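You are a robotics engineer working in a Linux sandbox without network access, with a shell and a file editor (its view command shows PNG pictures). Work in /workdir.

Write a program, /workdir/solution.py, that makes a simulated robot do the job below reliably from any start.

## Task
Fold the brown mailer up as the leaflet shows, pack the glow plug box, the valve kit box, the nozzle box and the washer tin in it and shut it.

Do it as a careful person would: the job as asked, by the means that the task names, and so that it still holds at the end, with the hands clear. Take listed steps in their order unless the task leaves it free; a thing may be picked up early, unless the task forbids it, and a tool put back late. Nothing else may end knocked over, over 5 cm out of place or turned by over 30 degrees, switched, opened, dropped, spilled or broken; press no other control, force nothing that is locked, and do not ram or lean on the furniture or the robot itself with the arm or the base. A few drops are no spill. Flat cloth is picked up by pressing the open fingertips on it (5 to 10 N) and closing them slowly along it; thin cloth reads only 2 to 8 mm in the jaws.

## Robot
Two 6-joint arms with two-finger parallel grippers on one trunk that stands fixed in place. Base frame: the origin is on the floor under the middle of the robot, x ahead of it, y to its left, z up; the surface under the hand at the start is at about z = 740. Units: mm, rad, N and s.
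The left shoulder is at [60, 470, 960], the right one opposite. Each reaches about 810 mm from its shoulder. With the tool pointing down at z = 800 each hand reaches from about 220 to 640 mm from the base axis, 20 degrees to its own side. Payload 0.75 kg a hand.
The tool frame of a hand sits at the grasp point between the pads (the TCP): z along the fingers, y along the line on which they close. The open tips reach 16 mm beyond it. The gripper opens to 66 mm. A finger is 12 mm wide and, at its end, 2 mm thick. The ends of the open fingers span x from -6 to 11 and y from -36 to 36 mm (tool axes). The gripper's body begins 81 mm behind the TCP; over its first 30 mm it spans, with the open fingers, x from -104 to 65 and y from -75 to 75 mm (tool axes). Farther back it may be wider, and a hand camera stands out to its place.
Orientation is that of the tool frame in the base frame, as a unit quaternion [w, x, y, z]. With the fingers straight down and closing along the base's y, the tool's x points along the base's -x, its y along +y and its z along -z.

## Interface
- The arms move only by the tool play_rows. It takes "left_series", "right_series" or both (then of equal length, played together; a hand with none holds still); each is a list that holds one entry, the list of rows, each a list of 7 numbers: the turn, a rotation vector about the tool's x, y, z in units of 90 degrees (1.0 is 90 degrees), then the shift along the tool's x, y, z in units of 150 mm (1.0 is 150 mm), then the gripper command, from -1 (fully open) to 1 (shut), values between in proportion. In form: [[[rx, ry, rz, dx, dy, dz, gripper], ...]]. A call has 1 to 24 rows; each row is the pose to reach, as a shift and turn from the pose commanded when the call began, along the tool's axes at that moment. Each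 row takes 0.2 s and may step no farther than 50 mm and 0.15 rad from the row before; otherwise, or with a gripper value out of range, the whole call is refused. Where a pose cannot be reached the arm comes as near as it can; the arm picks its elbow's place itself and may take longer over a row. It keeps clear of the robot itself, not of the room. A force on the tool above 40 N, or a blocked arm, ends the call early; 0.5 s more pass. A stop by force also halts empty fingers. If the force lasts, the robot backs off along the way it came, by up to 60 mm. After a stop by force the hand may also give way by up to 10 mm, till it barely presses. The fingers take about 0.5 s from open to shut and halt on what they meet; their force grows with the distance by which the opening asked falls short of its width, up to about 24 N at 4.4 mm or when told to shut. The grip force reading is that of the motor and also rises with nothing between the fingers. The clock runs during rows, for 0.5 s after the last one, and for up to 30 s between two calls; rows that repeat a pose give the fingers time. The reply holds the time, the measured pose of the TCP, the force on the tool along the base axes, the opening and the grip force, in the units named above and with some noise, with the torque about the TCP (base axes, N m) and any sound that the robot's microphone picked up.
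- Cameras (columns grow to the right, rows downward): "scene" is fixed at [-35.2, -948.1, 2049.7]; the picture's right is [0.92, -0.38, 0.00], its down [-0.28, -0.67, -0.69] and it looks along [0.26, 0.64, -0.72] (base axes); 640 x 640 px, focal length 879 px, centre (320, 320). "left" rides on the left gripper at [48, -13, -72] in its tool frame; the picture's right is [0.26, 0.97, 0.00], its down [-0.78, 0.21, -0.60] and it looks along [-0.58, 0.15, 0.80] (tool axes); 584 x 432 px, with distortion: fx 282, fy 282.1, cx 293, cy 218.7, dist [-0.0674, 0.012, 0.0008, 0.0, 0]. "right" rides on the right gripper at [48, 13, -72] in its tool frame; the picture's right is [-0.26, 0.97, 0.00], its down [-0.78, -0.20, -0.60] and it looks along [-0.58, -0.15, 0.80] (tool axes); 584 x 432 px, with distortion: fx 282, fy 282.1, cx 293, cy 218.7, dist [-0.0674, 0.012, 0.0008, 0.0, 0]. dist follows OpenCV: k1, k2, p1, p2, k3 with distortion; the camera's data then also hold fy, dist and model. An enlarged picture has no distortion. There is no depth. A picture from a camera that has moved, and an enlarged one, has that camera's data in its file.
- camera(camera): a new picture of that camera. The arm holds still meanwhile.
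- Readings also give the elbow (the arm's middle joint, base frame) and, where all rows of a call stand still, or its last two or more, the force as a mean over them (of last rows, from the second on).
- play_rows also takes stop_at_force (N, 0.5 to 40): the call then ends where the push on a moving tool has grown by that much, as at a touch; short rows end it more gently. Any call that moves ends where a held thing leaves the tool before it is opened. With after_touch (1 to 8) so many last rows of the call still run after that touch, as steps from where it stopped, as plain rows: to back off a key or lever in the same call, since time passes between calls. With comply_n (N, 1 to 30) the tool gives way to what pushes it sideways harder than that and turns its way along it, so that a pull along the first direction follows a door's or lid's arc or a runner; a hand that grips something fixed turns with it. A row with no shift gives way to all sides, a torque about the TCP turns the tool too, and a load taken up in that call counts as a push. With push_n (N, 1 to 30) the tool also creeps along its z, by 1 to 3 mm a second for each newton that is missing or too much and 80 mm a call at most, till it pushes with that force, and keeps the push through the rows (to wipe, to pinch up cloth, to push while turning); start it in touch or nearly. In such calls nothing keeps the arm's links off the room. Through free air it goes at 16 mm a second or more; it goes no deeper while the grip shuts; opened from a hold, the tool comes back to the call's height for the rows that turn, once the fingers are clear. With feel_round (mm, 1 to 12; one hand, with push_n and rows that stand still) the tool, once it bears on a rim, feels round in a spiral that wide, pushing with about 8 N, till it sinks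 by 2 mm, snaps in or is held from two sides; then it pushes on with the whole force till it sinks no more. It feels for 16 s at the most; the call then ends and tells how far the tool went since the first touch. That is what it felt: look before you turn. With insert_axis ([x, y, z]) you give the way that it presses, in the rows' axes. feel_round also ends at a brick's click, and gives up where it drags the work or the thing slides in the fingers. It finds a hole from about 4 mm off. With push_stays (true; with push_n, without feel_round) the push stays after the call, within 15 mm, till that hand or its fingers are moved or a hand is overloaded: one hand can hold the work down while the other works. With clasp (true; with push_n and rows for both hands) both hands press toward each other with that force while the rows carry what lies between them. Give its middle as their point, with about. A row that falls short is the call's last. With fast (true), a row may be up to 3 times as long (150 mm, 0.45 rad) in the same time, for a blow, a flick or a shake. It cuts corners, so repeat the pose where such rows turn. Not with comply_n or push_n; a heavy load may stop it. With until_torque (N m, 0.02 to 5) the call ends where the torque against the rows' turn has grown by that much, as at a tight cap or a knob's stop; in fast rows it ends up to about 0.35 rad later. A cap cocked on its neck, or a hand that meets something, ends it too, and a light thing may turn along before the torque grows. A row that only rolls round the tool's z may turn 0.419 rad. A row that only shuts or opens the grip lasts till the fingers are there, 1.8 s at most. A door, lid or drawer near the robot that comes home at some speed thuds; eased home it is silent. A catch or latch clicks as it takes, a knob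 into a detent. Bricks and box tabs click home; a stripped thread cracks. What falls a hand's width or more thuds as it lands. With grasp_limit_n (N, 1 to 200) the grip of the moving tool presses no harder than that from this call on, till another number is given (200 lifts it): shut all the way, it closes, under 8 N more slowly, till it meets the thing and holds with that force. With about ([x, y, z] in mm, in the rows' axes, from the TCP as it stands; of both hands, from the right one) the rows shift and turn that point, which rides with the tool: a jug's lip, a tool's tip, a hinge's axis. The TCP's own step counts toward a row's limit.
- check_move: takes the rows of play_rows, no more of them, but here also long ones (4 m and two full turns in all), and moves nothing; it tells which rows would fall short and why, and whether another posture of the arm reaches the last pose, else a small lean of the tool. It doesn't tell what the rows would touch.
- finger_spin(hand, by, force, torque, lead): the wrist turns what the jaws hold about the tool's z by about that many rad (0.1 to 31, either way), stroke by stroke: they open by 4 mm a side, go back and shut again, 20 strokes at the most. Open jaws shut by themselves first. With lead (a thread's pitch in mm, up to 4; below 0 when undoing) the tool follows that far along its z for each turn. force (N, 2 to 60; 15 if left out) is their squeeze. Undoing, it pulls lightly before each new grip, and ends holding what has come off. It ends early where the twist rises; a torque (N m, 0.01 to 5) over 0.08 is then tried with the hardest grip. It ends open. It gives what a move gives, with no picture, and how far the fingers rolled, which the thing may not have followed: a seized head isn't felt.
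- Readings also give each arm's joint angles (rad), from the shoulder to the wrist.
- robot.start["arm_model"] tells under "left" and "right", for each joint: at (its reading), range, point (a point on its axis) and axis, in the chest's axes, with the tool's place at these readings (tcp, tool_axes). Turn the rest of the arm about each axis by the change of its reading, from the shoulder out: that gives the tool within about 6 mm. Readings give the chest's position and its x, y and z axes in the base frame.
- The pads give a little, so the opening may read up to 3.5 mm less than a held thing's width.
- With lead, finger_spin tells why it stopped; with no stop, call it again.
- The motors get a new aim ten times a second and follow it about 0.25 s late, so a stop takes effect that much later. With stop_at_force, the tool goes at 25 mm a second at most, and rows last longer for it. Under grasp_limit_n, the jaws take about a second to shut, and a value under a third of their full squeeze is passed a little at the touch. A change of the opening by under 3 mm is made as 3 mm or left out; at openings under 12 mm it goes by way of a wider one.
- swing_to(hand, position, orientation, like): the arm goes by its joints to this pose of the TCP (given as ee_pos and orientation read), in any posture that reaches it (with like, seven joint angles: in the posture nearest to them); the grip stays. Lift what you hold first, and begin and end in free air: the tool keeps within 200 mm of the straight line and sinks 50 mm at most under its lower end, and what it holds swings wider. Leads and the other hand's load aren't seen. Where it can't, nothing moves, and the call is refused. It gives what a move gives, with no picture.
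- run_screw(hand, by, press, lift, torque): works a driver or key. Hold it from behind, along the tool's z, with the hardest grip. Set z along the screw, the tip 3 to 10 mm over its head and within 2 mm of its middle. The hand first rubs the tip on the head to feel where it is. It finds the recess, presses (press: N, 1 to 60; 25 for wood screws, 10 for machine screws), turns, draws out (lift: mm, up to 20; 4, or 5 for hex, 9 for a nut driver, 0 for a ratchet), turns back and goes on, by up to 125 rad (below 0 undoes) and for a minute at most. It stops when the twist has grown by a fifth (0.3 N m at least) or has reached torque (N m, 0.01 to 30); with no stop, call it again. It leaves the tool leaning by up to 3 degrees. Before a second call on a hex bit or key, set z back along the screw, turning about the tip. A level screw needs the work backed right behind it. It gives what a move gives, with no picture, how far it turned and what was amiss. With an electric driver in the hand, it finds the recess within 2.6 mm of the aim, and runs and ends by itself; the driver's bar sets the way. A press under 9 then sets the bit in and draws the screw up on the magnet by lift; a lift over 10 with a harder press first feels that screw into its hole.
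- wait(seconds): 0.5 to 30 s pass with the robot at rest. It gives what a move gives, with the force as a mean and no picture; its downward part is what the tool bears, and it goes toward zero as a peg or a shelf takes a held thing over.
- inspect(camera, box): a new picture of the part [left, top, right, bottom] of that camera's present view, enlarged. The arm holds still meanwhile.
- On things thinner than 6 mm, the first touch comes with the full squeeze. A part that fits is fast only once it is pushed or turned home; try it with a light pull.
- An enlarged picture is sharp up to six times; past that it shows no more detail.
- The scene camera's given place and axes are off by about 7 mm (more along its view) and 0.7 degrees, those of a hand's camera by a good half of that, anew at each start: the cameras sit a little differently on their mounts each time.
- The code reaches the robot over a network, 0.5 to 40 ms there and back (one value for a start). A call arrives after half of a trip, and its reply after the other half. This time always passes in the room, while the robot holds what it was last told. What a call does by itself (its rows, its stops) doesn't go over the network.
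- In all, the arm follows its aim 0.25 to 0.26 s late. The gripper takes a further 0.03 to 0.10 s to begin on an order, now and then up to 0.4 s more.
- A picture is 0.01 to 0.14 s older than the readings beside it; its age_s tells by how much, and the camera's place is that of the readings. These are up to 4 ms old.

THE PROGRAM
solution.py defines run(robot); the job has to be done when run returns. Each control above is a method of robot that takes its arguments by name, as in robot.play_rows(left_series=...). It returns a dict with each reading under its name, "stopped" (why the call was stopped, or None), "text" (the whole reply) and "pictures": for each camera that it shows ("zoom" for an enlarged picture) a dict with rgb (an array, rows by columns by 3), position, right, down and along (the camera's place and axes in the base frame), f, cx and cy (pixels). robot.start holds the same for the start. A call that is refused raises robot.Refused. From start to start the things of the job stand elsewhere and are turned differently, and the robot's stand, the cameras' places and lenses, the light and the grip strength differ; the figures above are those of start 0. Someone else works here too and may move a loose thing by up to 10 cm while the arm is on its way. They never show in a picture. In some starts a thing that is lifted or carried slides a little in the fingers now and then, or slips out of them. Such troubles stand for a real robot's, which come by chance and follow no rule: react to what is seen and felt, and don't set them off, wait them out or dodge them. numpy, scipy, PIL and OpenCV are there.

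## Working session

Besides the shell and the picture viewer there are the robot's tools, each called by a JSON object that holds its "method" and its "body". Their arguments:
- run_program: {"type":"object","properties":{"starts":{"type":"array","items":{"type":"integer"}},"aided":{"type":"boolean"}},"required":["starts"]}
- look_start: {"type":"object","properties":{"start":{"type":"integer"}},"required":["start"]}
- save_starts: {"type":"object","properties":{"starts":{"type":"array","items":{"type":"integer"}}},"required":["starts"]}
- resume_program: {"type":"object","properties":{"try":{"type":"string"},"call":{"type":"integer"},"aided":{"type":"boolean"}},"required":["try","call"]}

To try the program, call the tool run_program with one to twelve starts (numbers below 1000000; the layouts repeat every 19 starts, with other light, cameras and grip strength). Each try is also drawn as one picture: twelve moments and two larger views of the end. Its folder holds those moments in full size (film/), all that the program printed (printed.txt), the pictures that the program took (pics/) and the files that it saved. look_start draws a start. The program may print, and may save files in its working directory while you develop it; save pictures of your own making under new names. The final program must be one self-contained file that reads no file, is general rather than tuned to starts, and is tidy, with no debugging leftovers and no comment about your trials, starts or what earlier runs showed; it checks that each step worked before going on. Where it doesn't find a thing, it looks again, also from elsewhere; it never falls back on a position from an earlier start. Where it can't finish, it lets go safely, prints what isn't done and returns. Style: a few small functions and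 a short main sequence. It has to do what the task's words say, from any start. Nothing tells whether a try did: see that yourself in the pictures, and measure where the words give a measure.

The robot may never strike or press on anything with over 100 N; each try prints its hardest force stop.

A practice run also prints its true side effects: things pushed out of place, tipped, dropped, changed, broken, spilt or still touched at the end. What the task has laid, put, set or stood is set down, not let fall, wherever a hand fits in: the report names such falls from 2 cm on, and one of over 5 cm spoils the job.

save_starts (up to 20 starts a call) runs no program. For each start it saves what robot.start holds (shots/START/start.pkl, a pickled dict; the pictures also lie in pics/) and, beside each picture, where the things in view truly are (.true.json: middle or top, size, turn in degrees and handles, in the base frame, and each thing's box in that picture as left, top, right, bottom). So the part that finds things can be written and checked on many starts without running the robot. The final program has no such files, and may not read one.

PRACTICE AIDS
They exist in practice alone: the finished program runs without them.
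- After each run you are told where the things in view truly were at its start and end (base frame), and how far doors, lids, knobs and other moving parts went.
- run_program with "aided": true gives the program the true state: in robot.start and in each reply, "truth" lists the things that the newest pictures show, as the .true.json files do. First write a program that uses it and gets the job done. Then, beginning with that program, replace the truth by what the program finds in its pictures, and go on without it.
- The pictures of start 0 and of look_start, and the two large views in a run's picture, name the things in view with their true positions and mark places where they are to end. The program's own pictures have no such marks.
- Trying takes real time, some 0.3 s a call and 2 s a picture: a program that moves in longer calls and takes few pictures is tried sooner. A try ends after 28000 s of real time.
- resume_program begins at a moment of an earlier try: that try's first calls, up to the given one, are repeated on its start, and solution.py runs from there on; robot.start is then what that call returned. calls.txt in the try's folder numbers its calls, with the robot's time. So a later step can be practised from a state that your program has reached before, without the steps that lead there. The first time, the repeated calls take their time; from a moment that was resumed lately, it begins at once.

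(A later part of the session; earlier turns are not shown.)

```bash
cd /workdir/dev && cat base.py job.py plan.py
```

```text
import re
from contextlib import suppress
from copy import copy
from itertools import product

import cv2
import numpy as np
from scipy import ndimage
from scipy.optimize import least_squares
from scipy.spatial.distance import cdist
from scipy.spatial.transform import Rotation, Slerp

TABLE, BOARD = 740.0, 752.0
TIP = np.array([3.0, 0.0, 15.5])
UP = np.array([0.0, 0.0, 1.0])
REST = np.array([300.0, 440.0, 1020.0])
FINGER = np.array([[x, y, z] for z, xs, ys in ((0, (-6, 6), (0, 2.5)), (-70, (-28, 28), (0, 26))) for x in xs for y in ys], float)
DOWN = np.diag([-1.0, 1.0, -1.0])
GIVE = np.array([10.0, 3.35, 3.0, 15.0, 12.0, 70.0]) * 1e-3


class Failed(Exception):
    """A step that could not be done."""


def vec(*a):
    return np.array(a, float)


def turn(v):
    return Rotation.from_rotvec(v).as_matrix()


def rotvec(R):
    return Rotation.from_matrix(R).as_rotvec()


def Rz(deg):
    c, s = np.cos(np.radians(deg)), np.sin(np.radians(deg))
    return np.array([[c, -s, 0], [s, c, 0], [0, 0, 1]])


def Rx(deg):
    return Rz(deg)[[2, 0, 1]][:, [2, 0, 1]]


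def Ry(deg):
    return Rz(deg)[[1, 2, 0]][:, [1, 2, 0]]


def cross(a, b):
    return a[..., [1, 2, 0]] * b[..., [2, 0, 1]] - a[..., [2, 0, 1]] * b[..., [1, 2, 0]]


class Arm:
    """One arm. Poses are those of the point between the fingertips, corrected by the joints' zero errors."""

    def __init__(self, name, start):
        model, six = start["arm_model"][name], [0, 1, 3, 4, 5, 6]
        chest = vec(*start["chest position"])
        self.name, self.side = name, 1 if name == "left" else -1
        self.q0, self.limits = np.array(model["at"])[six], np.array(model["range"])[six]
        self.points, axes = np.array(model["point"])[six] + chest, np.array(model["axis"], float)[six]
        self.axes = axes / np.linalg.norm(axes, axis=1)[:, None]
        self.R0 = Rotation.from_matrix(np.array(model["tool_axes"]).T).as_matrix()
        self.p0 = np.array(model["tcp"]) + chest + self.R0 @ TIP
        self.zero, self.offset, self.taken_from = np.zeros(6), np.zeros(3), None
        tip, _, _, (_, shoulder, elbow, _, wrist, _) = self.chain(np.zeros(6))
        upper = elbow - shoulder
        self.wrist, self.links = tip - wrist, (np.linalg.norm(upper), np.linalg.norm(wrist - elbow), np.arctan2(upper[0], upper[2]))
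        self.read(start)
        self.resync()
        view = View(start["pictures"][name])
        self.mount = self.lens = (self.R0.T @ (view.p - self.p0), self.R0.T @ view.R)

    def read(self, reply):
        R = Rotation.from_quat(np.roll(reply[self.name + "_orientation"], -1)).as_matrix()
        self.reply, self.tcp, self.opening = reply, (vec(*reply[self.name + "_ee_pos"]), R), reply[self.name + "_opening"]
        self.raw = self.solve(self.tcp[0] + R @ TIP + self.offset, R, np.delete(reply[self.name + "_joint angles"], 2))[0]

    def resync(self):
        self.aim, self.load, self.gap, self.lean = self.q, np.zeros(3), self.opening, np.zeros(6)
        self.cmd = self.order(self.aim, self.load)

    @property
    def q(self):
        return self.raw + self.zero

    @property
    def pose(self):
        return self.chain(self.q)[:2]

    def chain(self, q):
        """Tip position, tool axes, joint axes and joint points."""
        R, t, axes, points = np.eye(3), np.zeros(3), [], []
        for E, axis, point in zip(turn(self.axes * (q - self.q0)[:, None]), self.axes, self.points):
            axes.append(R @ axis)
            points.append(R @ point + t)
            t, R = t + R @ (point - E @ point), R @ E
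        return R @ self.p0 + t + self.offset, R @ self.R0, np.array(axes), np.array(points) + self.offset

    def eye(self, q):
        """Place and axes of the hand's camera."""
        p, R = self.chain(q)[:2]
        return p + R @ self.lens[0], R @ self.lens[1]

    def solve(self, p, R, q=None):
        """Joint angles for a pose or for many, with the wrist bent as in q, and the least room (rad) that they leave."""
        (x, y, z), (upper, fore, crook) = (p - R @ self.wrist - self.points[1] - self.offset).T, self.links
        bend, s = (x * x + y * y + z * z - upper ** 2 - fore ** 2) / (2 * upper * fore), 1 if q is None or q[4] >= 0 else -1
        bearing, elbow = np.arctan2(y, x), np.arccos(np.clip(bend, -1, 1))
        rise = np.arctan2(np.hypot(x, y), z) - np.arctan2(fore * np.sin(elbow), upper + fore * np.cos(elbow))
        M = (turn(np.multiply.outer(-rise - elbow, (0, 1, 0))) @ turn(np.multiply.outer(-bearing, UP)) @ R).T
        q = vec(-self.side * bearing, rise - crook, elbow + crook, -self.side * np.arctan2(s * M[2, 1], s * M[2, 0]),
                s * np.arccos(np.clip(M[2, 2], -1, 1)), -self.side * np.arctan2(s * M[1, 2], -s * M[0, 2])).T
        low, high = self.limits.T + self.zero
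        return q, np.minimum(np.minimum(q - low, high - q).min(-1), elbow - 0.2 + np.minimum(0, 1 - bend))

    def order(self, q, load):
        """The TCP pose to command so that the sagging, sticking joints end at q and press with load."""
        p, R, axes, points = self.chain(q)
        weight = lambda at, kg: -9.81e-3 * kg * cross(axes, at - points)[:, 2]
        torque = (weight((points[1] + points[2]) / 2, 0.8) * vec(0, 1, 0, 0, 0, 0)
                  + weight((points[2] + points[4]) / 2, 0.75) * vec(0, 1, 1, 0, 0, 0)
                  + weight(p - R @ vec(13, 0, 130), 0.9) - cross(axes, p - points) @ load / 1000)
        sag = GIVE * torque + vec(0, -0.0037, 0, 0, -0.001, 0)
        friction = vec(4.6, 3 + 1.25 * abs(torque[1]), 7.6, 2, 2, 5) * 1e-3
        p, R = self.chain(q - self.zero - sag + friction * self.lean)[:2]
        return p - R @ TIP - self.offset, R


class Rig:
    """Both arms and the calls that move them."""

    def __init__(self, robot):
        self.robot, self.heard = robot, ""
        self.left, self.right = self.arms = [Arm(name, robot.start) for name in ("left", "right")]

    def take(self, reply):
        for arm in self.arms:
            arm.read(reply)
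        self.heard += reply["text"]
        return reply

    def trace(self, arm, ways, step, q=None):
        """Joint angles, opening and load for each row along waypoints (position, axes, opening, load)."""
        q = arm.aim if q is None else q
        (p, R), gap, load, rows = arm.chain(q)[:2], arm.gap, arm.load, []
        for way in ways:
            p1, R1, gap1, load1 = [b if a is None else a for a, b in zip((*way, *[None] * 4), (p, R, gap, load))]
            d = rotvec(R.T @ R1)
            n = int(max(1, np.ceil(np.linalg.norm(p1 - p) / step), np.ceil(np.linalg.norm(d) / min(0.11, step / 90)),
                        np.ceil(np.linalg.norm(load1 - load) / 8)))
            for f in np.arange(1, n + 1) / n:
                before, (q, room) = q, arm.solve(p + (p1 - p) * f, R @ turn(d * f), q)
                if room < 0.03 or np.abs(q - before).max() > 0.8:
                    raise Failed(f"the {arm.name} hand cannot reach {np.round(p1)}")
                rows.append((q, gap + (gap1 - gap) * f, load + (load1 - load) * f))
            p, R, gap, load = p1, R1, gap1, load1
        return rows

    def play(self, arm, rows, **options):
        """Runs rows of joint angles, opening and load."""
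        while rows:
            (p0, R0), out = arm.cmd, []
            for q, arm.gap, arm.load in rows[:24]:
                arm.lean, arm.aim = np.clip(arm.lean + (q - arm.aim) / 0.002, -1, 1), q
                p, R = arm.cmd = arm.order(q, arm.load)
                out.append(np.r_[rotvec(R0.T @ R) / (np.pi / 2), R0.T @ (p - p0) / 150, np.clip(1 - arm.gap / 33, -1, 1)].tolist())
            reply = self.take(self.robot.play_rows(**{arm.name + "_series": [out]}, **options))
            let_slip = re.search(r"row (\d+).*left the tool", reply["stopped"] or "")
            if let_slip:
                self.swing(arm, rows[int(let_slip[1]) - 1][0])
            elif reply["stopped"] or "out of reach" in reply["text"]:
                arm.resync()
                raise Failed(f"the {arm.name} hand was stopped ({reply['stopped'] or 'out of reach'})")
            rows = rows[int(let_slip[1]) - 1 if let_slip else 24:]

    def move(self, arm, *ways, step=30, rest=0, **options):
        rows = self.trace(arm, ways, step)
        self.play(arm, rows + rows[-1:] * rest, **options)

    def wait(self, seconds):
        self.take(self.robot.wait(seconds=seconds))

    def swing(self, arm, q):
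        """Goes straight to joint angles. Unlike rows, this sets the commanded pose outright."""
        arm.lean, arm.aim, arm.load = np.sign(q - arm.q), q, np.zeros(3)
        p, R = arm.cmd = arm.order(q, arm.load)
        self.take(self.robot.swing_to(hand=arm.name, position=p.tolist(), like=np.insert(q, 2, 0).tolist(),
                                      orientation=np.roll(Rotation.from_matrix(R).as_quat(), 1).tolist()))


def hand(lean=0.0, toward=0.0, spin=0.0):
    """Tool axes: the body leans toward a bearing and, unleaned, the camera's side faces the bearing spin."""
    return turn(Rz(toward) @ vec(0, np.radians(lean), 0)) @ Rz(spin + 180) @ DOWN


class Job(Rig):
    """The robot with what it knows of the mailer, the table and the things still to be packed."""

    real = True

    def __init__(self, robot):
        super().__init__(robot)
        self.mailer, self.bench, self.arm, self.locked, self.costs = None, None, self.left, [], []
        self.things, self.vacated, self.held = [Thing(*row) for row in THINGS], [], None

    def picture(self, arm):
        view = View(self.robot.camera(camera=arm.name)["pictures"][arm.name])
        R = view.R @ arm.mount[1].T
        arm.raw = arm.solve(view.p - R @ arm.mount[0] + arm.offset, R, arm.raw)[0]
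        view.p, view.R = arm.eye(arm.q)
        view.hide_fingers(*arm.pose, arm.opening)
        return view

    def station(self, arm, target, R, distance):
        """The tip's place from which the camera has the target a little above the middle of its picture."""
        return target - R @ (arm.mount[0] + distance * arm.mount[1] @ vec(0, -0.17, 0.985))


class Rehearsal(Job):
    """A copy of the job in which the arms move in thought alone."""

    real = False

    def __init__(self, job, mailer):
        vars(self).update(vars(job), arms=[copy(arm) for arm in job.arms], mailer=mailer.bent({}), locked=list(job.locked), costs=[0],
                          things=[copy(thing) for thing in job.things], vacated=list(job.vacated))
        self.arm, self.left, self.right = self.arms[0], *self.arms

    def play(self, arm, rows, **options):
        arm.aim, arm.gap, arm.load = rows[-1]
        arm.raw, arm.opening, self.heard = arm.aim - arm.zero, max(arm.gap, 2), "click"

    def swing(self, arm, q):
        self.play(arm, [(q, 66, np.zeros(3))])

    def wait(self, seconds):
        pass


def park(job, arm):
    q = arm.solve(REST * (1, arm.side, 1), hand(0, 0, 180))[0]
    if np.abs(q - arm.aim).max() > 0.02:
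        if job.bench:
            go(job, arm, q)
        job.swing(arm, q)


def make_room(job, arm):
    park(job, job.right if arm is job.left else job.left)


def find_mailer(job):
    for arm in job.arms:
        park(job, arm)
    for _ in range(3):
        view = View(job.robot.camera(camera="scene")["pictures"]["scene"])
        rough = search(view, Mailer(None, None), (420, 100), 400, np.arange(-180, 180, 4.0))
        mailer, quality = fit(view, rough, {}, (8, 5, 3, 2), (30, 30, 0.1, 0.012, 0.012, 0.1))
        if quality > 0.2:
            job.mailer = Mailer(mailer.p, Rz(mailer.bearing))
            return
    raise Failed("the flat mailer was not found")


def solve_zeros(arm, sights, first):
    """Fits the joints' zero errors and the mailer's place to the sights."""
    def model(x):
        return Mailer(first.p + vec(*x[6:8], 0) * 50, Rz(x[8] * 10) @ first.R, first.angles)

    def misses(x):
        mailer, out = model(x), [x]
        for raw, p, R in sights:
            p1, R1 = arm.eye(raw + x[:6] * 0.05)
            out += [(p1 + R1 @ p - mailer.at(50, 0)) / 0.8, rotvec(R1 @ R @ mailer.R.T) / 0.004]
        return np.concatenate(out)

    x = least_squares(misses, np.zeros(9), loss="soft_l1", f_scale=2).x
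    arm.zero = x[:6] * 0.05
    return model(x), np.abs(misses(x)[9:]).max()


def outlooks(job, arm, count):
    """Joint angles from which the hand's camera sees the blank, as unlike each other as they can be."""
    found, target = [], job.mailer.at(50, 0)
    for lean, toward, spin, distance in product((0, 20, 38), range(0, 360, 45), range(0, 360, 20), (290, 380)):
        R = hand(lean, toward, spin)
        p = job.station(arm, target, R, distance)
        (q, room), body = arm.solve(p, R), p + BODY @ R.T
        if room > 0.15 and q[4] > 0.3 and p[2] > TABLE + 125 and 230 < body[:, 0].min() and body[:, 0].max() < target[0] + 170:
            found.append((q, distance))
    chosen = []
    while found and len(chosen) < count:
        chosen.append(max(found, key=lambda f: min([np.linalg.norm(f[0] - q) for q in chosen or [arm.q]]) / f[1])[0])
    return sorted(chosen, key=lambda q: q[5])


def calibrate(job, arm):
    """Learns the arm's errors from pictures of the flat blank taken in several postures."""
    sights, views = [], []
    for q in outlooks(job, arm, 7):
        job.swing(arm, q)
        view = job.picture(arm)
        views.append((view, arm.raw))
        rough = search(view, job.mailer, job.mailer.p, 140, job.mailer.bearing + np.arange(-12, 13, 1.5))
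        for reaches in ((24, 16, 10, 6, 4, 3, 2), (40, 30, 24, 16, 10, 6, 4, 3, 2)):
            seen, quality = fit(view, rough, {}, reaches, (20, 20, 15, 0.06, 0.06, 0.06))
            overlay(view, seen, '%03d' % job.robot.n)
            if quality > QMIN[0]:
                sights.append((arm.raw, view.R.T @ (seen.at(50, 0) - view.p), view.R.T @ seen.R))
                if len(sights) > 2:
                    fit_lens(arm, [v.picture for v, _ in views])
                job.mailer, worst = solve_zeros(arm, sights, job.mailer)
                log('cal', round(quality, 2), job.mailer.p, round(job.mailer.bearing, 1), round(worst, 1), arm.zero*1000)
                break
        else: log('miss', round(quality, 2))
    arm.aim = arm.q
    park(job, arm); log('lens', arm.lens[0] - arm.mount[0])
    if arm.lens is arm.mount or len(sights) < 3 or worst > 12:
        raise Failed(f"the {arm.name} hand's camera could not make out the flat mailer")
    for view, raw in views:
        view.p, view.R = arm.eye(raw + arm.zero)
    return [view for view, _ in views]


class Bench:
    """A map of the table round the flat blank: its near edge, how far each spot is from other things, and how high these may be."""

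    def __init__(self, views, mailer):
        self.corner, seen, green, wood = mailer.p[:2] - 500, 1e-3, 0, 0
        for view in views:
            uv, middle = view.chart(mailer.p, 500, 4), view.chart(mailer.p, 50, 4)
            card = np.median(sample(view.rgb, middle)[sample(view.free, middle) > 0.99], 0)
            (r, g, b), free = np.log(sample(view.rgb, uv) / card + 1e-3).transpose(2, 0, 1), sample(view.free, uv) > 0.99
            seen = seen + free
            green = green + (free & (np.abs(g - r - 0.45) < 0.2) & (np.abs(b - g) < 0.15) & (g > -1.2))
            wood = wood + (free & (np.abs(g - r) < 0.12) & (np.abs(b - g) < 0.13) & (np.abs(g + 0.3) < 0.45))
        blank, green = np.zeros(seen.shape, "u1"), ndimage.binary_opening(green / seen > 0.5)
        for _, _, _, outline in PANELS.values():
            cv2.fillConvexPoly(blank, np.round([(mailer.at(*p)[:2] - self.corner)[::-1] / 4 for p in outline]).astype("i4"), 1)
        near = ndimage.distance_transform_edt(1 - blank)
        bare = largest(ndimage.binary_fill_holes(ndimage.binary_closing(green | (blank > 0), iterations=3)))
        spots = np.argwhere(bare & green) * 4 + self.corner
        self.inward = min((Rz(a)[:2, 0] for a in np.arange(-40, 40, 0.5)), key=lambda n: np.ptp(np.percentile(spots @ n, [0.3, 4])))
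        self.edge = np.percentile(spots @ self.inward, 0.3)
        depth = self.support(np.indices(bare.shape).transpose(1, 2, 0) * 4 + self.corner)
        things = ~bare & (depth > 8)
        self.clear = 4 * (ndimage.distance_transform_edt(~things) - ndimage.distance_transform_edt(things))
        self.board = largest(ndimage.binary_opening(things & (wood / seen > 0.5) & (near < 40) & (depth < 300), iterations=2))
        self.height = np.where(ndimage.distance_transform_edt(~self.board) < 25, np.clip(-1.5 * self.clear, 12, 34), np.clip(25 - 1.3 * self.clear, 42, 110))

    def support(self, P):
        """How far in from the table's near edge points lie."""
        return P[..., :2] @ self.inward - self.edge

    def read(self, grid, P):
        i = np.round((P[..., :2] - self.corner) / 4).astype(int).clip(0, len(grid) - 1)
        return grid[i[..., 0], i[..., 1]]

    def level(self, p):
        """Notes that nothing higher than the board lies round a place."""
        near = np.linalg.norm(np.indices(self.height.shape).transpose(1, 2, 0) * 4 + self.corner - p[:2], axis=2) < 110
        self.height[near] = 12

    def aside(self, P):
        """How far points lie from the things on the table and the robot's stand."""
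        z = P[..., 2] - TABLE
        return np.minimum(np.maximum(P[..., 0] - 190, np.minimum(z - 120, P[..., 0] - 110)), np.maximum(self.read(self.clear, P), z - self.read(self.height, P)))

    def headroom(self, P):
        return np.minimum(P[..., 2] - TABLE, self.aside(P))


def get_ready(job):
    """Finds the blank, learns both arms' errors and maps the table."""
    find_mailer(job)
    views, place = calibrate(job, job.right), job.mailer.p
    more = calibrate(job, job.left)
    if np.linalg.norm(job.mailer.p - place) > 55:
        raise Failed("the two hands do not see the mailer in the same place")
    job.right.offset = job.mailer.p - place; log('offset', job.right.offset)
    for view in views:
        view.p = view.p + job.right.offset
    job.bench = Bench(views + more, job.mailer)


def dots(outline, step=8):
    """Points spread over a panel and along its outline."""
    grid = product(*[np.arange(a + step / 2, b, step) for a, b in zip(outline.min(0), outline.max(0))])
    rim = [p for a, b in zip(outline, np.roll(outline, -1, 0)) for p in np.linspace(a, b, int(np.linalg.norm(b - a) / step) + 1, endpoint=False)]
    return np.array([(*p, 1.5) for p in rim + [p for p in grid if cv2.pointPolygonTest(outline.astype("f4"), p, True) > 3]])


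DOTS = [dots(panel[3]) for panel in PANELS.values()]
BLOCKS = np.array([[(-22, 17), (-75, 75), (-115, -88)], [(17, 61), (-25, 25), (-108, -87)],
                   [(-40, 25), (-30, 30), (-265, -113)], [(-115, -40), (-24, 24), (-153, -112)]], "f4")
BODY = np.array([p for block in BLOCKS for p in product(*[np.linspace(a, b, int((b - a) / 60) + 2) for a, b in block])])
HANDS = np.array([hand(lean, toward, spin) for lean in (0, 14, 28, 40, 50, 62, 75) for toward in range(0, 360 if lean else 1, 20 if lean > 20 else 45)
                  for spin in range(0, 360, 15)])
UPRIGHT = [(lean / 60, lean, toward) for lean in (0, 12, 24) for toward in range(0, 360, 30)]


def jaws(gap):
    """The corners of the fingers."""
    return np.array([(x, s * (y + gap / 2), z) for z, xs, ys in ((0, (-5, 5), (0, 2.4)), (-62, (-28, 20), (5, 27))) for x in xs for y in ys for s in (1, -1)])


def placed(points, p, R):
    return np.asarray(p)[..., None, :] + points @ np.swapaxes(R, -1, -2)


def cloud(mailer, names):
    """Points on those parts of the named panels that stand above the table."""
    P = np.vstack([D @ R.T + t for name, D, R, t in zip(NAMES, DOTS, *mailer.frames()) if name in names] + [UP * 9999])
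    return P[P[:, 2] > TABLE + 8]


def seen_from(p, R, P):
    """The x, y and z of points in the tool's axes, for one pose or for many."""
    return [R[..., k].astype("f4") @ P.T.astype("f4") - (R[..., k] * p).sum(-1, keepdims=True).astype("f4") for k in range(3)]


def off_body(p, R, P):
    """How near the points come to the hand's body."""
    x, y, z = seen_from(p, R, P)
    return np.min([np.maximum(np.maximum(abs(x - m[0]) - h[0], abs(y - m[1]) - h[1]), abs(z - m[2]) - h[2]).min(-1)
                   for m, h in zip(BLOCKS.mean(2), np.ptp(BLOCKS, axis=2) / 2)], 0)


def off_fingers(p, R, gap, P):
    """How near the points come to the fingers."""
    far = np.linalg.norm(P - np.reshape(p, (-1, 3)).mean(0), axis=1) - np.ptp(np.reshape(p, (-1, 3)), axis=0).max()
    x, y, z = seen_from(p, R, P[far <= max(110, far.min())])
    f = (z / -62).clip(0, 1)
    return np.maximum(np.maximum(abs(x + 4 * f) - 5 - 19 * f, abs(abs(y) - gap / 2 - 1.2 - 14.8 * f) - 1.2 - 9.8 * f), abs(z + 44) - 44).min(-1)


def crowding(job, arm, p, R, gap, mailer, touched=(), berth=5, shared=True):
    """A cost for each pose that grows as the hand nears the room's things, the other hand and panels it is not to touch."""
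    other, wide = job.right if arm is job.left else job.left, min(3.2 * berth, max(15, berth))
    rival = placed(np.vstack([BODY, jaws(other.opening)]), *other.pose) + 9999 * (not shared)
    clear = [(job.bench.headroom(placed(BODY, p, R)).min(-1) - 4) / 18,
             job.bench.headroom(placed(jaws(gap), p, R)).min(-1) / berth + 1.2 * (berth < 6),
             np.minimum(off_body(p, R, rival), off_fingers(p, R, gap, rival)) / 25 - 0.5,
             off_body(p, R, cloud(mailer, NAMES)[::2]) / wide - 0.15,
             off_fingers(p, R, gap, cloud(mailer, set(NAMES) - set(touched))) / berth - 0.3]
    CLEAR[:] = clear
    return 4 * (1 - np.min(clear, 0).clip(-1, 1)) ** 2


def strain(q, room):
    """A cost that grows as the arm nears the limits of its joints or a straight wrist."""
    bend = q[..., 4]
    return np.max([0.2 * (bend < 0), 1 - room / 0.5, 1 - abs(bend) / 0.7, 99 * ((room < 0.08) | (abs(bend) < 0.2))], 0)


def choose(job, arm, build, options, touched=()):
    """The option that suits the arm best, with the joint angles it begins at. Each option begins with its own cost."""
    best = (6, None, None)
    for (own, *option), bend in product(sorted(options), (1, -1)):
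        if own >= best[0]:
            break
        ways, mailers = build(*option)
        solved = [arm.solve(p, R, np.full(6, bend)) for p, R, *_ in ways]
        cost = own + max(strain(*s) for s in solved) + 9 * (np.abs(np.diff([q for q, _ in solved], axis=0)) > 1.3).any()
        if cost < best[0] and (cost := cost + max(crowding(job, arm, *w[:3], m, touched) for w, m in zip(ways, mailers))) < best[0]:
            best = (cost, option, solved[0][0])
    log('choose', round(best[0], 2), best[1])
    if best[0] > 4: explain(job, arm, build, ([best[1]] if best[1] else []) + [o[1:] for o in sorted(options)[:2]], touched)
    if best[1] is None:
        raise Failed(f"the {arm.name} hand has no way to get there")
    job.costs.append(best[0])
    return best[1:]


def thread(job, arm, stages, touched=()):
    """Picks one of HANDS for each stage (positions, own costs, opening, mailer), so that the arm passes easily through them all."""
    total, before, picks = np.zeros(1), None, []
    for p, own, gap, mailer in stages:
        q, room = map(np.concatenate, zip(*[arm.solve(p, HANDS, np.full(6, bend)) for bend in (1, -1)]))
        cost = np.tile(own, 2) + strain(q, room)
        index = np.flatnonzero(cost < cost.min() + 6)
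        q, cost, index = q[index], cost[index], index % len(HANDS)
        once, again = np.unique(index, return_inverse=True)
        cost += crowding(job, arm, p[once], HANDS[once], gap, mailer, touched)[again]
        step = np.zeros((len(q), 1)) if before is None else cdist(q, before, "sqeuclidean") + 9 * (np.outer(q[:, 4], before[:, 4]) < 0)
        step = total + 1.5 * step + 4 * step ** 2
        picks.append((index, step.argmin(1), q, cost))
        total, before = cost + step.min(1), q
    k, chosen = total.argmin(), []
    for index, back, q, cost in picks[::-1]:
        chosen.insert(0, (HANDS[index[k]], q[k], cost[k]))
        k = back[k]
    log('thread', round(total.min(), 2), [(round(float(c[2]), 1), *leaning(job, c[0])) for c in chosen])
    return total.min() / len(stages), [c[0] for c in chosen], chosen[0][1]


def go(job, arm, q, laden=False):
    """Takes the hand to joint angles above the work, by the lowest clear way."""
    def leg(a, b, step):
        n = int(max(np.abs(b - a)[:5] @ vec(500, 500, 400, 200, 240), np.abs(b - a).sum() * 200) / step) + 1
        return [a + (b - a) * k / n for k in range(1, n + 1)]

    def path(lift, step):
        a, b = np.clip([arm.aim - lift, q - lift], *(arm.limits + (0.08, -0.08)).T + arm.zero)
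        return leg(arm.aim, a, step / 2) + leg(a, b, step) + leg(b, q, step / 2)

    def crowded(lift):
        p, R = map(np.array, zip(*[arm.chain(a)[:2] for a in path(lift, 40)]))
        return crowding(job, arm, p, R, 66, job.mailer, (), 25 + 10 * laden).sum() + lift[1] * (1 + 9 * laden)

    if not job.real:
        return job.swing(arm, q)
    mark(job, str(job.robot.n), True)
    lift = min((vec(0, a, -a * b, 0, 0, 0) for a, b in ((0, 0), (0.12, 0), (0.25, 0), (0.4, 0), (0.3, 0.5), (0.55, 0.5))), key=crowded)
    log('go', lift[1:3], round(crowded(lift), 1), len(path(lift, 70)))
    rows = [(a, arm.gap if k < 2 or laden else 66, np.zeros(3)) for k, a in enumerate(path(lift, 70 - 30 * laden) + [q] * 2)]
    job.play(arm, rows, fast=True)
```

```bash
cd /workdir/dev && cat fold.py sides.py
```

```text
def loose(job):
    angles = job.mailer.angles
    return [name for name in NAMES if angles["back" if name == "lid" else name] > 3 and name not in job.locked]


def refit(job, view, mailer, names=()):
    m, _ = fit(view, mailer.levelled(), dict.fromkeys([*names, *loose(job)], 6), (20, 12, 7, 4, 3, 2), (5, 5, 2, 0.008, 0.008, 0.02))
    index, matched = view.matched
    weight = 1 + 3 * np.isin(RIM_PANEL[index], [NAMES.index(name) for name in names]) * visible(view, m, index)[1] if len(index) else index
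    quality = weight @ matched / max(weight.sum(), 30)
    log('look', round(quality, 2), view.matched[1].sum(), job.mailer.R.T @ (m.p - job.mailer.p), round(m.bearing - job.mailer.bearing, 1))
    overlay(view, m, '%03d' % job.robot.n)
    return m, quality


def look(job, arm):
    """Sets the mailer's place right by what the hand sees from where it is. Tells whether the mailer may still be there."""
    view = job.picture(arm)
    mailer, quality = refit(job, view, job.mailer)
    if quality > 0.45:
        job.mailer = mailer
    return quality > 0.25 or len(view.matched[0]) < 60 or FAKE(job)


def arrive(job, arm, q, laden=False):
    go(job, arm, q, laden)
    if job.real and not look(job, arm):
        raise Failed("the mailer is not where it was")


def vantage(job, arm, names, tried):
    """Takes the hand to a new place from which its camera sees the mailer well, and the named panels best."""
    def worth(k):
        view.p, view.R = arm.eye(q[k])
        seen, clear = visible(view, job.mailer, among)
        uv = view.project(P)
        n = (view.project(P + cross(out, normal)) - uv)[:, ::-1] * (1, -1)
        J = ((view.project(nudged) - uv) * n).sum(2) * seen * (0.3 + clear) / (np.linalg.norm(n, axis=1) + 1e-6)
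        doubt = np.diag(np.linalg.inv(J @ J.T / 16 + np.eye(len(J))))[:3 + len(names)]
        return -np.log(doubt + 0.015).sum() - cost[k]

    view, among = View(job.robot.start["pictures"][arm.name], arm.eye(arm.q)), slice(None, None, 3)
    view.hide_fingers(*arm.pose, 66)
    (P, out, normal), angles = (a[among] for a in job.mailer.rim(view.p)), job.mailer.angles
    nudged = np.array([job.mailer.bent({name: angles.get(name, 0) + 4}).rim(view.p)[0][among] for name in dict.fromkeys(["dx", "dy", "turn", *names, *loose(job)])])
    target = np.mean([P.mean(0)] + [job.mailer.frame(name)[0] for name in names], 0)
    p = job.station(arm, target, HANDS, 320)
    q, room = arm.solve(p, HANDS, arm.aim)
    cost = strain(q, room) + np.linalg.norm(q - arm.aim, axis=1) / 6 + crowding(job, arm, p, HANDS, 66, job.mailer, (), 30)
    cost += 3 * (0.8 + HANDS[:, 2] @ arm.mount[1][:, 2]).clip(0)
    cost += sum((2 - np.linalg.norm(p + HANDS @ arm.mount[0] - eye, axis=1) / 90).clip(0, 1) * 3 for eye in tried)
    usable = np.flatnonzero(cost < cost.min() + 1)
    go(job, arm, q[max(usable[::len(usable) // 60 + 1], key=worth)])


def study(job, views, names):
    """The mailer as the last of some pictures shows it, and how well it fits; the named creases may be far from what was thought."""
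    mailer, quality = refit(job, views[-1], job.mailer, names)
    if quality < 0.75:
        rough = overlap(views, job.mailer.levelled(), {"dx": 40, "dy": 40, "turn": 12, **dict.fromkeys(names, 35 / max(1, len(names)) ** 0.3)})
        return max((mailer, quality), refit(job, views[-1], rough, names), key=lambda found: found[1])
    return mailer, quality


def survey(job, *names):
    """Finds the mailer's place anew from good viewpoints, and measures the named creases."""
    if not job.real:
        return
    views, unclear = [], names
    for k in range(5):
        vantage(job, job.arm, unclear, [view.p for view in views])
        views.append(job.picture(job.arm))
        mailer, quality = study(job, views[-2:], unclear)
        for name in unclear: log('gauge', name, round(mailer.angles[name]), round(mailer.doubts[name], 1), T(job, name)[name])
        if quality > 0.6 - 0.04 * k:
            job.mailer, unclear = mailer, [name for name in unclear if mailer.doubts[name] > 2 + 1.4 * k]
            if not unclear:
                return
    raise Failed("the mailer could not be made out")


def lever(job, name, spots):
    """With one fingertip pressed down behind the crease and the other at the panel's edge, the hand rolls and raises the panel."""
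    def pose(place, roll, gap=66, up=0, press=0, squeeze=0, out=0):
        (spot, spin, pitch), (p, R) = place, job.mailer.bent({name: 0}).frame(name)
        axes = Ry(-roll) @ Rx(pitch) @ Rz(spin) @ DOWN
        tip = vec(out - back, spot, 1.5 + up + abs(pitch) / 12) + gap / 2 * np.sign(axes[0, 1]) * axes[:, 1] * (1, -1, 1)
        return p + R @ (tip + fix), R @ axes, gap - squeeze, -press * UP

    def build(most, *place):
        return ([pose(place, 0, up=60)] + [pose(place, roll, gap, 4 * (roll < 0)) for roll in (-7, most / 2, most)],
                [job.mailer.bent({name: start + most * k / 2}) for k in (0, 0, 1, 2)])

    arm, start, fix = job.arm, job.mailer.angles[name], np.zeros(3)
    span = width(name) * np.cos(np.radians(start)) + start / 40
    back = min(12, 66 - span)
    gap = back + span
    unbacked = {spot: 3 * (job.bench.support(pose((spot, 90, 0), 0, out=45)[0]) < 15) for spot in spots}
    options = [((50 - most + abs(skew) + abs(pitch) / 2) / 10 + unbacked[spot], most, spot, spin + skew, pitch)
               for most, spot, spin, skew, pitch in product((50, 44, 38), spots, (90, -90), (0, -10, 10), (0, -8, 8, -16, 16))]
    (most, *place), like = choose(job, arm, build, options, [name])
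    out = width(name) + back - 60 - start / 8
    arrive(job, arm, arm.solve(*pose(place, -2, up=25 + start, out=out)[:2], like)[0])
    job.move(arm, pose(place, 3, up=10, out=out))
    job.move(arm, *[pose(place, roll, 66, 0, press, out=out) for roll, press in ((3, 0), (3, 12), (-1.2, 24))], step=4)
    job.move(arm, pose(place, -1.2, 60, 0, 24, 10, out), step=2, rest=1, grasp_limit_n=9); dbg(job, 'shut')
    (p, R), (crease, axes), found = arm.pose, job.mailer.bent({name: 0}).frame(name), arm.opening
    fix[0] = (p - crease) @ axes[:, 0] + abs(R[:, 1] @ axes[:, 0]) * (found / 2 - gap) + back; log('edge', found, round(fix[0], 1))
    job.move(arm, pose(place, -2.6, found, 0, 13, out=gap - found), pose(place, -7, found, 4.5, 13, out=gap - found),
             *[pose(place, -7, gap, 5, 13)] * 3, pose(place, -2.6, gap, 0, 13), pose(place, -2.4, gap, 0, 27), step=4); dbg(job, 'set')
    job.move(arm, pose(place, -2.4, gap, 0, 27, 6), pose(place, -2, gap, 0, 27, 6)); dbg(job, 'shut')
    job.move(arm, *[pose(place, roll, gap, 0, 27, 6 + back * (roll / 90) ** 2) for roll in (0, *np.linspace(4, most, 9), most)],
             pose(place, most - 5, gap, 0, 22, 6), pose(place, most - 10, press=15), pose(place, most / 2, press=6), step=10); dbg(job, 'peak')
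    job.move(arm, pose(place, most / 4), pose(place, 0, up=8, out=3), pose(place, 0, up=62, out=6), grasp_limit_n=200)
    return min(start + 18, 36)


def bear(job, arm, spot, gap, force, stances, touched=(), states=({},), ahead=()):
    """Presses both fingertips on a spot of the mailer and slides it through some states. Stances are (cost, lean, its bearing)."""
    def pose(state, lean, toward, spin, up=0, press=0):
        m = job.mailer.bent(state)
        return m.at(*spot) + (up + 5 * np.sin(np.radians(lean))) * UP, m.R @ hand(lean, toward, toward + spin), gap, -press * UP

    def build(*stance):
        return [pose(s, *stance, up) for s, up in ends], [job.mailer.bent(s) for s, _ in ends]

    ends = [(states[0], 70), (states[0], 0), *[(s, 0) for s in ahead], *[(s, up) for s in states[1:][-1:] for up in (0, 70)]]
    stance, like = choose(job, arm, build, [(*stance, spin) for stance in stances for spin in (0, 180)], touched)
    arrive(job, arm, like)
    job.move(arm, pose({}, *stance, 55), pose({}, *stance, 6), step=20)
    job.move(arm, pose({}, *stance), pose({}, *stance, 0, force), step=4, rest=2)
    if states[1:]:
        job.move(arm, *[pose(s, *stance, 0, force) for s in states], step=10, rest=1)
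        job.mailer = job.mailer.bent(states[-1])


def let_go(job, arm):
    p, R = arm.chain(arm.aim)[:2]
    job.move(arm, (p, R, None, np.zeros(3)), (p + 3 * UP,), (p + 10 * UP,), (p + 90 * UP,))


def withdraw(job, arm, distance):
    """Draws the hand back along its fingers, or as nearly so as the arm can."""
    p, R = arm.chain(arm.aim)[:2]
    for way in (-R[:, 2], (UP - R[:, 2]) / 1.7, UP):
        with suppress(Failed):
            return job.move(arm, (p - 15 * R[:, 2],), (p + distance * way,))


def steps(course, size):
    """Crease angles along a course, which gives a list of angles for each crease, at most size degrees apart."""
    keys = np.array(list(course.values()), float).T
    rows = [keys[:1]] + [np.linspace(a, b, int(np.abs(b - a).max() / size) + 2)[1:] for a, b in zip(keys, keys[1:])]
    return [dict(zip(course, row)) for row in np.vstack(rows)]


def twist(job, name, grips, course, touched=()):
    """Grips a panel by its faces and takes the creases along a course. Grips are (cost, u, v, slant in the panel's plane)."""
    def pose(angles, u, v, slant, flip, gap=0, out=0):
        p, R = first.bent(angles).frame(name)
        axes = R @ Rz(slant) @ Ry(-90) @ Rz(90 * flip)
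        return p + R @ vec(u, v, 0) - out * axes[:, 2], axes, gap

    def astride(out, u, v, *rest):
        R, (p, axes) = pose(states[0], u, v, *rest)[1], first.frame(name)
        spread = (width(name) - u) * axes[:, 0] @ R[:, 1]
        p, gap = p + axes @ vec(u, v, 0) + R @ vec(0, spread / 2, out * (u - width(name) - 25)), abs(spread) + 26
        return p + max(0, TABLE + 1 - placed(jaws(gap), p, R)[:, 2].min()) * UP, R, gap

    def build(*grip):
        return [astride(1.3, *grip), astride(0, *grip)] + [pose(s, *grip) for s in states], [first.bent(s) for s in [{}, {}] + states]

    arm, first, states = job.arm, job.mailer, steps(course, 28)
    grip, like = choose(job, arm, build, [(*g, flip) for g in grips for flip in (1, -1)], [name, *touched])
    arrive(job, arm, like)
    first = job.mailer
    job.move(arm, astride(1, *grip), astride(0, *grip), step=12)
    job.move(arm, pose(states[0], *grip, 16), step=5, rest=1)
    job.move(arm, pose(states[0], *grip), rest=3, grasp_limit_n=200); log('gripped', arm.opening)
    fine = steps({k: v[:-1] for k, v in course.items()}, 6)
    for k in range(0, len(fine), 8):
        if arm.opening < 0.8:
            raise Failed(f"the {name} panel is not in the grip")
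        job.move(arm, *[pose(s, *grip) for s in fine[k:k + 8]], step=10)
        job.mailer = first.bent(fine[k:k + 4][-1])
    job.move(arm, (), rest=5)
    job.move(arm, *[pose(s, *grip) for s in steps({k: v[-2:] for k, v in course.items()}, 9)], pose(states[-1], *grip, 30), rest=2)
    job.mailer = first.bent(states[-1])
    withdraw(job, arm, 100 - grip[0])


def against(mailer, name, u, v, R):
    """Where the shut fingers touch a panel's outer face u from its crease, or else its far edge, and how steeply they meet that edge."""
    (p, axes), far = mailer.frame(name), width(name)
    x, y, z = np.moveaxis(axes.T @ R, -1, 0)
    ahead = cross(vec(0, 1, 0), z) / (np.hypot(z[..., :1], z[..., 2:]) + 1e-6)
    half = lambda way, k: abs((x * way).sum(-1, keepdims=True)) * (5 + 0.3 * k) + abs((y * way).sum(-1, keepdims=True)) * (2.4 + 0.4 * k)
    tip, flank = (half(ahead, k) * ahead - k * z for k in (0, far - u))
    steep = np.arctan2((flank - tip)[..., 2:], (flank - tip)[..., :1]).clip(0)
    local = np.where(steep > 0, vec(far, 0, 0) - flank * (1, 0, 1), (u - tip) * (1, 0, 0) - half(UP, 0) * UP)
    return p + (local + vec(0, v, -1.5)) @ axes.T, steep[..., 0]


def sweep(job, name, spots, course, release, touched=(), dwell=3):
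    """Pushes a panel's outer face along a course with the shut fingers, and eases it back to the share release of the way.

    Spots are (cost, u, v); like the creases' angles, u and v may be lists of values along the way."""
    def state(f, spot):
        now = lambda values: np.interp(f, np.linspace(0, 1, np.size(values)), np.ravel(values))
        return job.mailer.bent({k: now(v) for k, v in course.items()}), name, *map(now, spot)

    def stage(m, *spot, out=0):
        p, steep = against(m, *spot, HANDS)
        return p - out * HANDS[..., 2], steep + 8 * (steep - 1.25).clip(0) + (0.5 - off_fingers(p, HANDS, 0, cloud(m, [name, *touched]))).clip(0) / 2, min(out, 66), m

    def route(own, *spot):
        cost, hands, like = thread(job, arm, [stage(*state(0, spot), out=70)] + [stage(*state(f, spot)) for f in keys], [name, *touched])
        return own + cost, spot, Slerp(keys, Rotation.from_matrix(hands[1:])), like

    def pose(f, off=0, out=0):
        R, (m, *rest) = hands(f).as_matrix(), state(f, spot)
        return against(m, *rest, R)[0] - off * m.frame(name)[1][:, 2] * (1, 1, 0) - out * R[:, 2], R, 0, -m.angles.get("press", 0) * UP

    arm, span = job.arm, sum(np.abs(np.diff(v)).sum() for v in course.values())
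    keys, fine = (np.linspace(0, 1, int(span / size) + 2) for size in (16, 6))
    cost, spot, hands, like = min((route(*s) for s in spots), key=lambda r: r[0])
    job.costs.append(cost)
    if cost > 4:
        raise Failed(f"the {arm.name} hand has no way to fold the {name}")
    arrive(job, arm, like)
    job.move(arm, (None, None, 0), (), (), pose(0, 4, 20), pose(0, 4), step=14)
    for part in np.array_split(fine, PARTS[0]):
        job.move(arm, *map(pose, part), step=15); dbg(job, 'sweep')
        if 'parts' in DEBUG: show(job, ''); cam(job)
    job.wait(dwell); dbg(job, 'peak')
    job.move(arm, *map(pose, fine[fine > release][::-2]), pose(release, 4), step=20)
    withdraw(job, arm, 70)


def roll_over(job, side):
    """One finger bends the inner wall over the ears while the other backs the outer wall, till the two walls are pinched together."""
    def state(row):
        return job.mailer.bent(dict(zip(names, row)))

    def pose(row, v, pitch, flip, out=0):
        (p, R), (foot, wall) = state(row).frame(names[2]), state(row).frame(names[0])
        axes = job.mailer.R @ Rz(90 if side == "L" else -90) @ Ry(row[4]) @ Rx(pitch)
        across = axes[:, 0]
        tip = p + R @ vec(row[3], v, -1.5 + 2.4 * min(0, R[:, 2] @ across))
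        gap = min(66, ((tip - foot) @ wall[:, 2] + 1.5) / max(0.01, -wall[:, 2] @ across) + row[5])
        return tip + across * gap / 2 + out * axes[:, 2], axes @ Rz(90 * flip) @ DOWN, gap

    def build(*option):
        return [pose(course[0], *option, 50)] + [pose(row, *option) for row in course], [job.mailer, *map(state, course)]

    arm, names = job.arm, [part + side for part in ("outer", "top", "inner")]
    outer, top, inner = (job.mailer.angles[name] for name in names)
    course = np.array([(outer - 6, top, inner, 36, 50, 12), (outer + 5, 62, 40, 36, 50, 9), (outer + 15, 62, 40, 36, 42, 0), (89, 62, 40, 38, 22, 0),
                       (90, 80, 52, 38, 4, 0), (90, 88, 62, 36, -4, 0), (90, 82, 84, 32, -4, 0)])
    option, like = choose(job, arm, build, [(abs(v) / 60 + abs(pitch) / 40, v, pitch, flip) for v, pitch, flip in
                                            product(range(-30, 31, 15), range(-30, 31, 6), (1, -1))], names + ["front ear" + side, "back ear" + side])
    arrive(job, arm, like)
    job.move(arm, pose(course[0], *option), step=15)
    fine = np.vstack([np.linspace(a, b, 5)[1:] for a, b in zip(course, course[1:])])
    for part in np.array_split(fine, PARTS[0]):
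        job.move(arm, *[pose(row, *option) for row in part], step=10)
        if 'parts' in DEBUG: show(job, '')
    job.heard = ""
    for first in (6, 10, 3, 8, 12):
        clicked, rolls = "click" in job.heard, ((first, 18, 0), (first, 0, 0), (0, 0, 22), (-8, 0, 24), (-15, 0, 24))
        job.move(arm, (None, None, 18, 0 * UP), *[(*pose((90, 80, 100, 33, roll, 0), *option)[:2], gap, -force * UP) for roll, gap, force in rolls], step=6, rest=1); tab(job, 'stroke')
        if clicked:
            break
    job.move(arm, (None, None, 0, 0 * UP))
    job.move(arm, (None, None, 40), rest=2); tab(job, 'free')
    job.move(arm, (*pose(course[-1], *option, 80)[:2], 66))


def until(job, name, least, action, *arguments):
    """Repeats an action, which tells the angle it should leave, till the camera shows a crease bent far enough."""
    for k in range(5):
        if job.mailer.angles[name] >= least - 1.5 * k:
            return
        job.mailer.angles[name] = action(job, name, *arguments)
        survey(job, name)
    raise Failed(f"the {name} panel does not stay folded")


def hold(job, side):
    """The right hand keeps the mailer from sliding, by a side that is finished or still flat."""
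    s = 1 if side == "L" else -1
    if job.held != side:
        stand_back(job)
        if "outer" + side in job.locked:
            stances = [(abs(lean - 62) / 15 + abs(skew) / 15, lean, 90 * s + skew) for lean in (62, 55, 48) for skew in (0, -8, 8)]
            bear(job, job.right, (-14, 82 * s, 61), 48, 22, stances, job.locked)
        else:
            stances = [(abs(lean - 42) / 50 + abs(skew) / 100, lean, 90 * s + skew) for lean in (52, 42, 30, 15) for skew in range(-45, 46, 15)]
            bear(job, job.right, (0, 187 * s, 3), 66, 27, stances, ahead=[{"back": angle} for angle in (80, 105, 130)])
        job.held = side


def lift_back(job, name):
    """Raises the back wall, and the lid with it, by its ear."""
    if job.mailer.angles[name] < 8:
        until(job, "back earL", 31, lever, (7,))
    hold(job, "R")
    grips = [(abs(slant + 37) / 30, 18, v, slant) for slant in range(-55, -19, 5) for v in (0, -6)]
    ways = [("back earL", grips, {name: (job.mailer.angles[name], 25, 50, 70, 95, 46), "back earL": ear}, [name, "wingL"])
            for ear in ((56, 56, 50, 40, 30, 30), (46, 45, 36, 26, 15, 15))]
    twist(job, *min(ways, key=lambda way: rehearse(job, job.mailer, twist, *way)))
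    return 45


def fold_wall(job, name):
    start = job.mailer.angles[name]
    if name == "back":
        sweep(job, "lid", [(v / 100 - 0.2, (30, 30, 22, -10), (v, 20)) for v in (20, 70)], {name: (start - 11, 152)}, 0.15, ["wingL", "back", "flap"], 25)
    else:
        sweep(job, name, [(0, 44, 68), (0.3, 44, 45)], {name: (start * 0.9, 150)}, 0.35 * (start < 60), dwell=12)
    return 84


def lift_front(job):
    until(job, "front", 32, lever, (-40, 40))


def raise_front(job):
    hold(job, "R")
    until(job, "front", 82, fold_wall)


def raise_back(job):
    until(job, "back", 38, lift_back)
    until(job, "innerL", 29, lever, (0, -4, 4))
    hold(job, "R")
    until(job, "back", 81, fold_wall)


def fold_ear(job, name, v):
    sweep(job, name, [(0, (41, 38), v)], {name: (job.mailer.angles[name] - 14, 160)}, 0.5 * (job.mailer.angles[name] < 20))
    return 88


def fold_side(job, side):
    s, names, ears = 1 if side == "L" else -1, [part + side for part in ("outer", "top", "inner")], ["back ear" + side, "front ear" + side]
    course = lambda *rows: dict(zip(names, zip(*rows)))
    grips = lambda u, best: [(abs(slant - best) / 50 + abs(v - best) / 100, u, s * v, s * slant) for slant in range(-16, 41, 8) for v in (8, 20, 32)]
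    hold(job, "R" if side == "L" else "L")
    if job.mailer.angles[names[0]] < 25:
        until(job, names[2], 29 if job.locked else 17, lever, (0, -4, 4))
        for ear, v in zip(ears, (16, -16)):
            until(job, ear, 80, fold_ear, s * v)
        twist(job, names[2], grips(37, 8), course((2, 6, 62), (45, 6, 50), (92, 3, 28), (46, 2, 36)))
    if job.mailer.angles[names[1]] < 25:
        twist(job, names[2], grips(-11, 32), course((62, 0, 3), (42, 60, 0), (34, 94, 0), (64, 58, 0), (48, 48, 10)), names + ears + ["front", "back"])
        job.mailer.angles.update(zip(names, (45, 44, 21)))
    if not job.locked:
        sweep(job, "front", [(0, 44, 50), (0, 44, -40)], {"front": (68, 100)}, 0, ears, 1)
        sweep(job, "flap", [(0, 20, 20)], {"back": (70, 98)}, 0.2, ["lid"], 1)
        job.mailer.angles.update(front=84, back=84)
    roll_over(job, side)
    if "click" not in job.heard:
        job.mailer.angles.update(zip(names, (55, 48, 52)))
        raise Failed("the side wall's tabs did not click home")
    job.locked += names + ears + ["front", "back"] * bool(job.locked)
    job.mailer.angles.update(dict.fromkeys(job.locked, 90))
```

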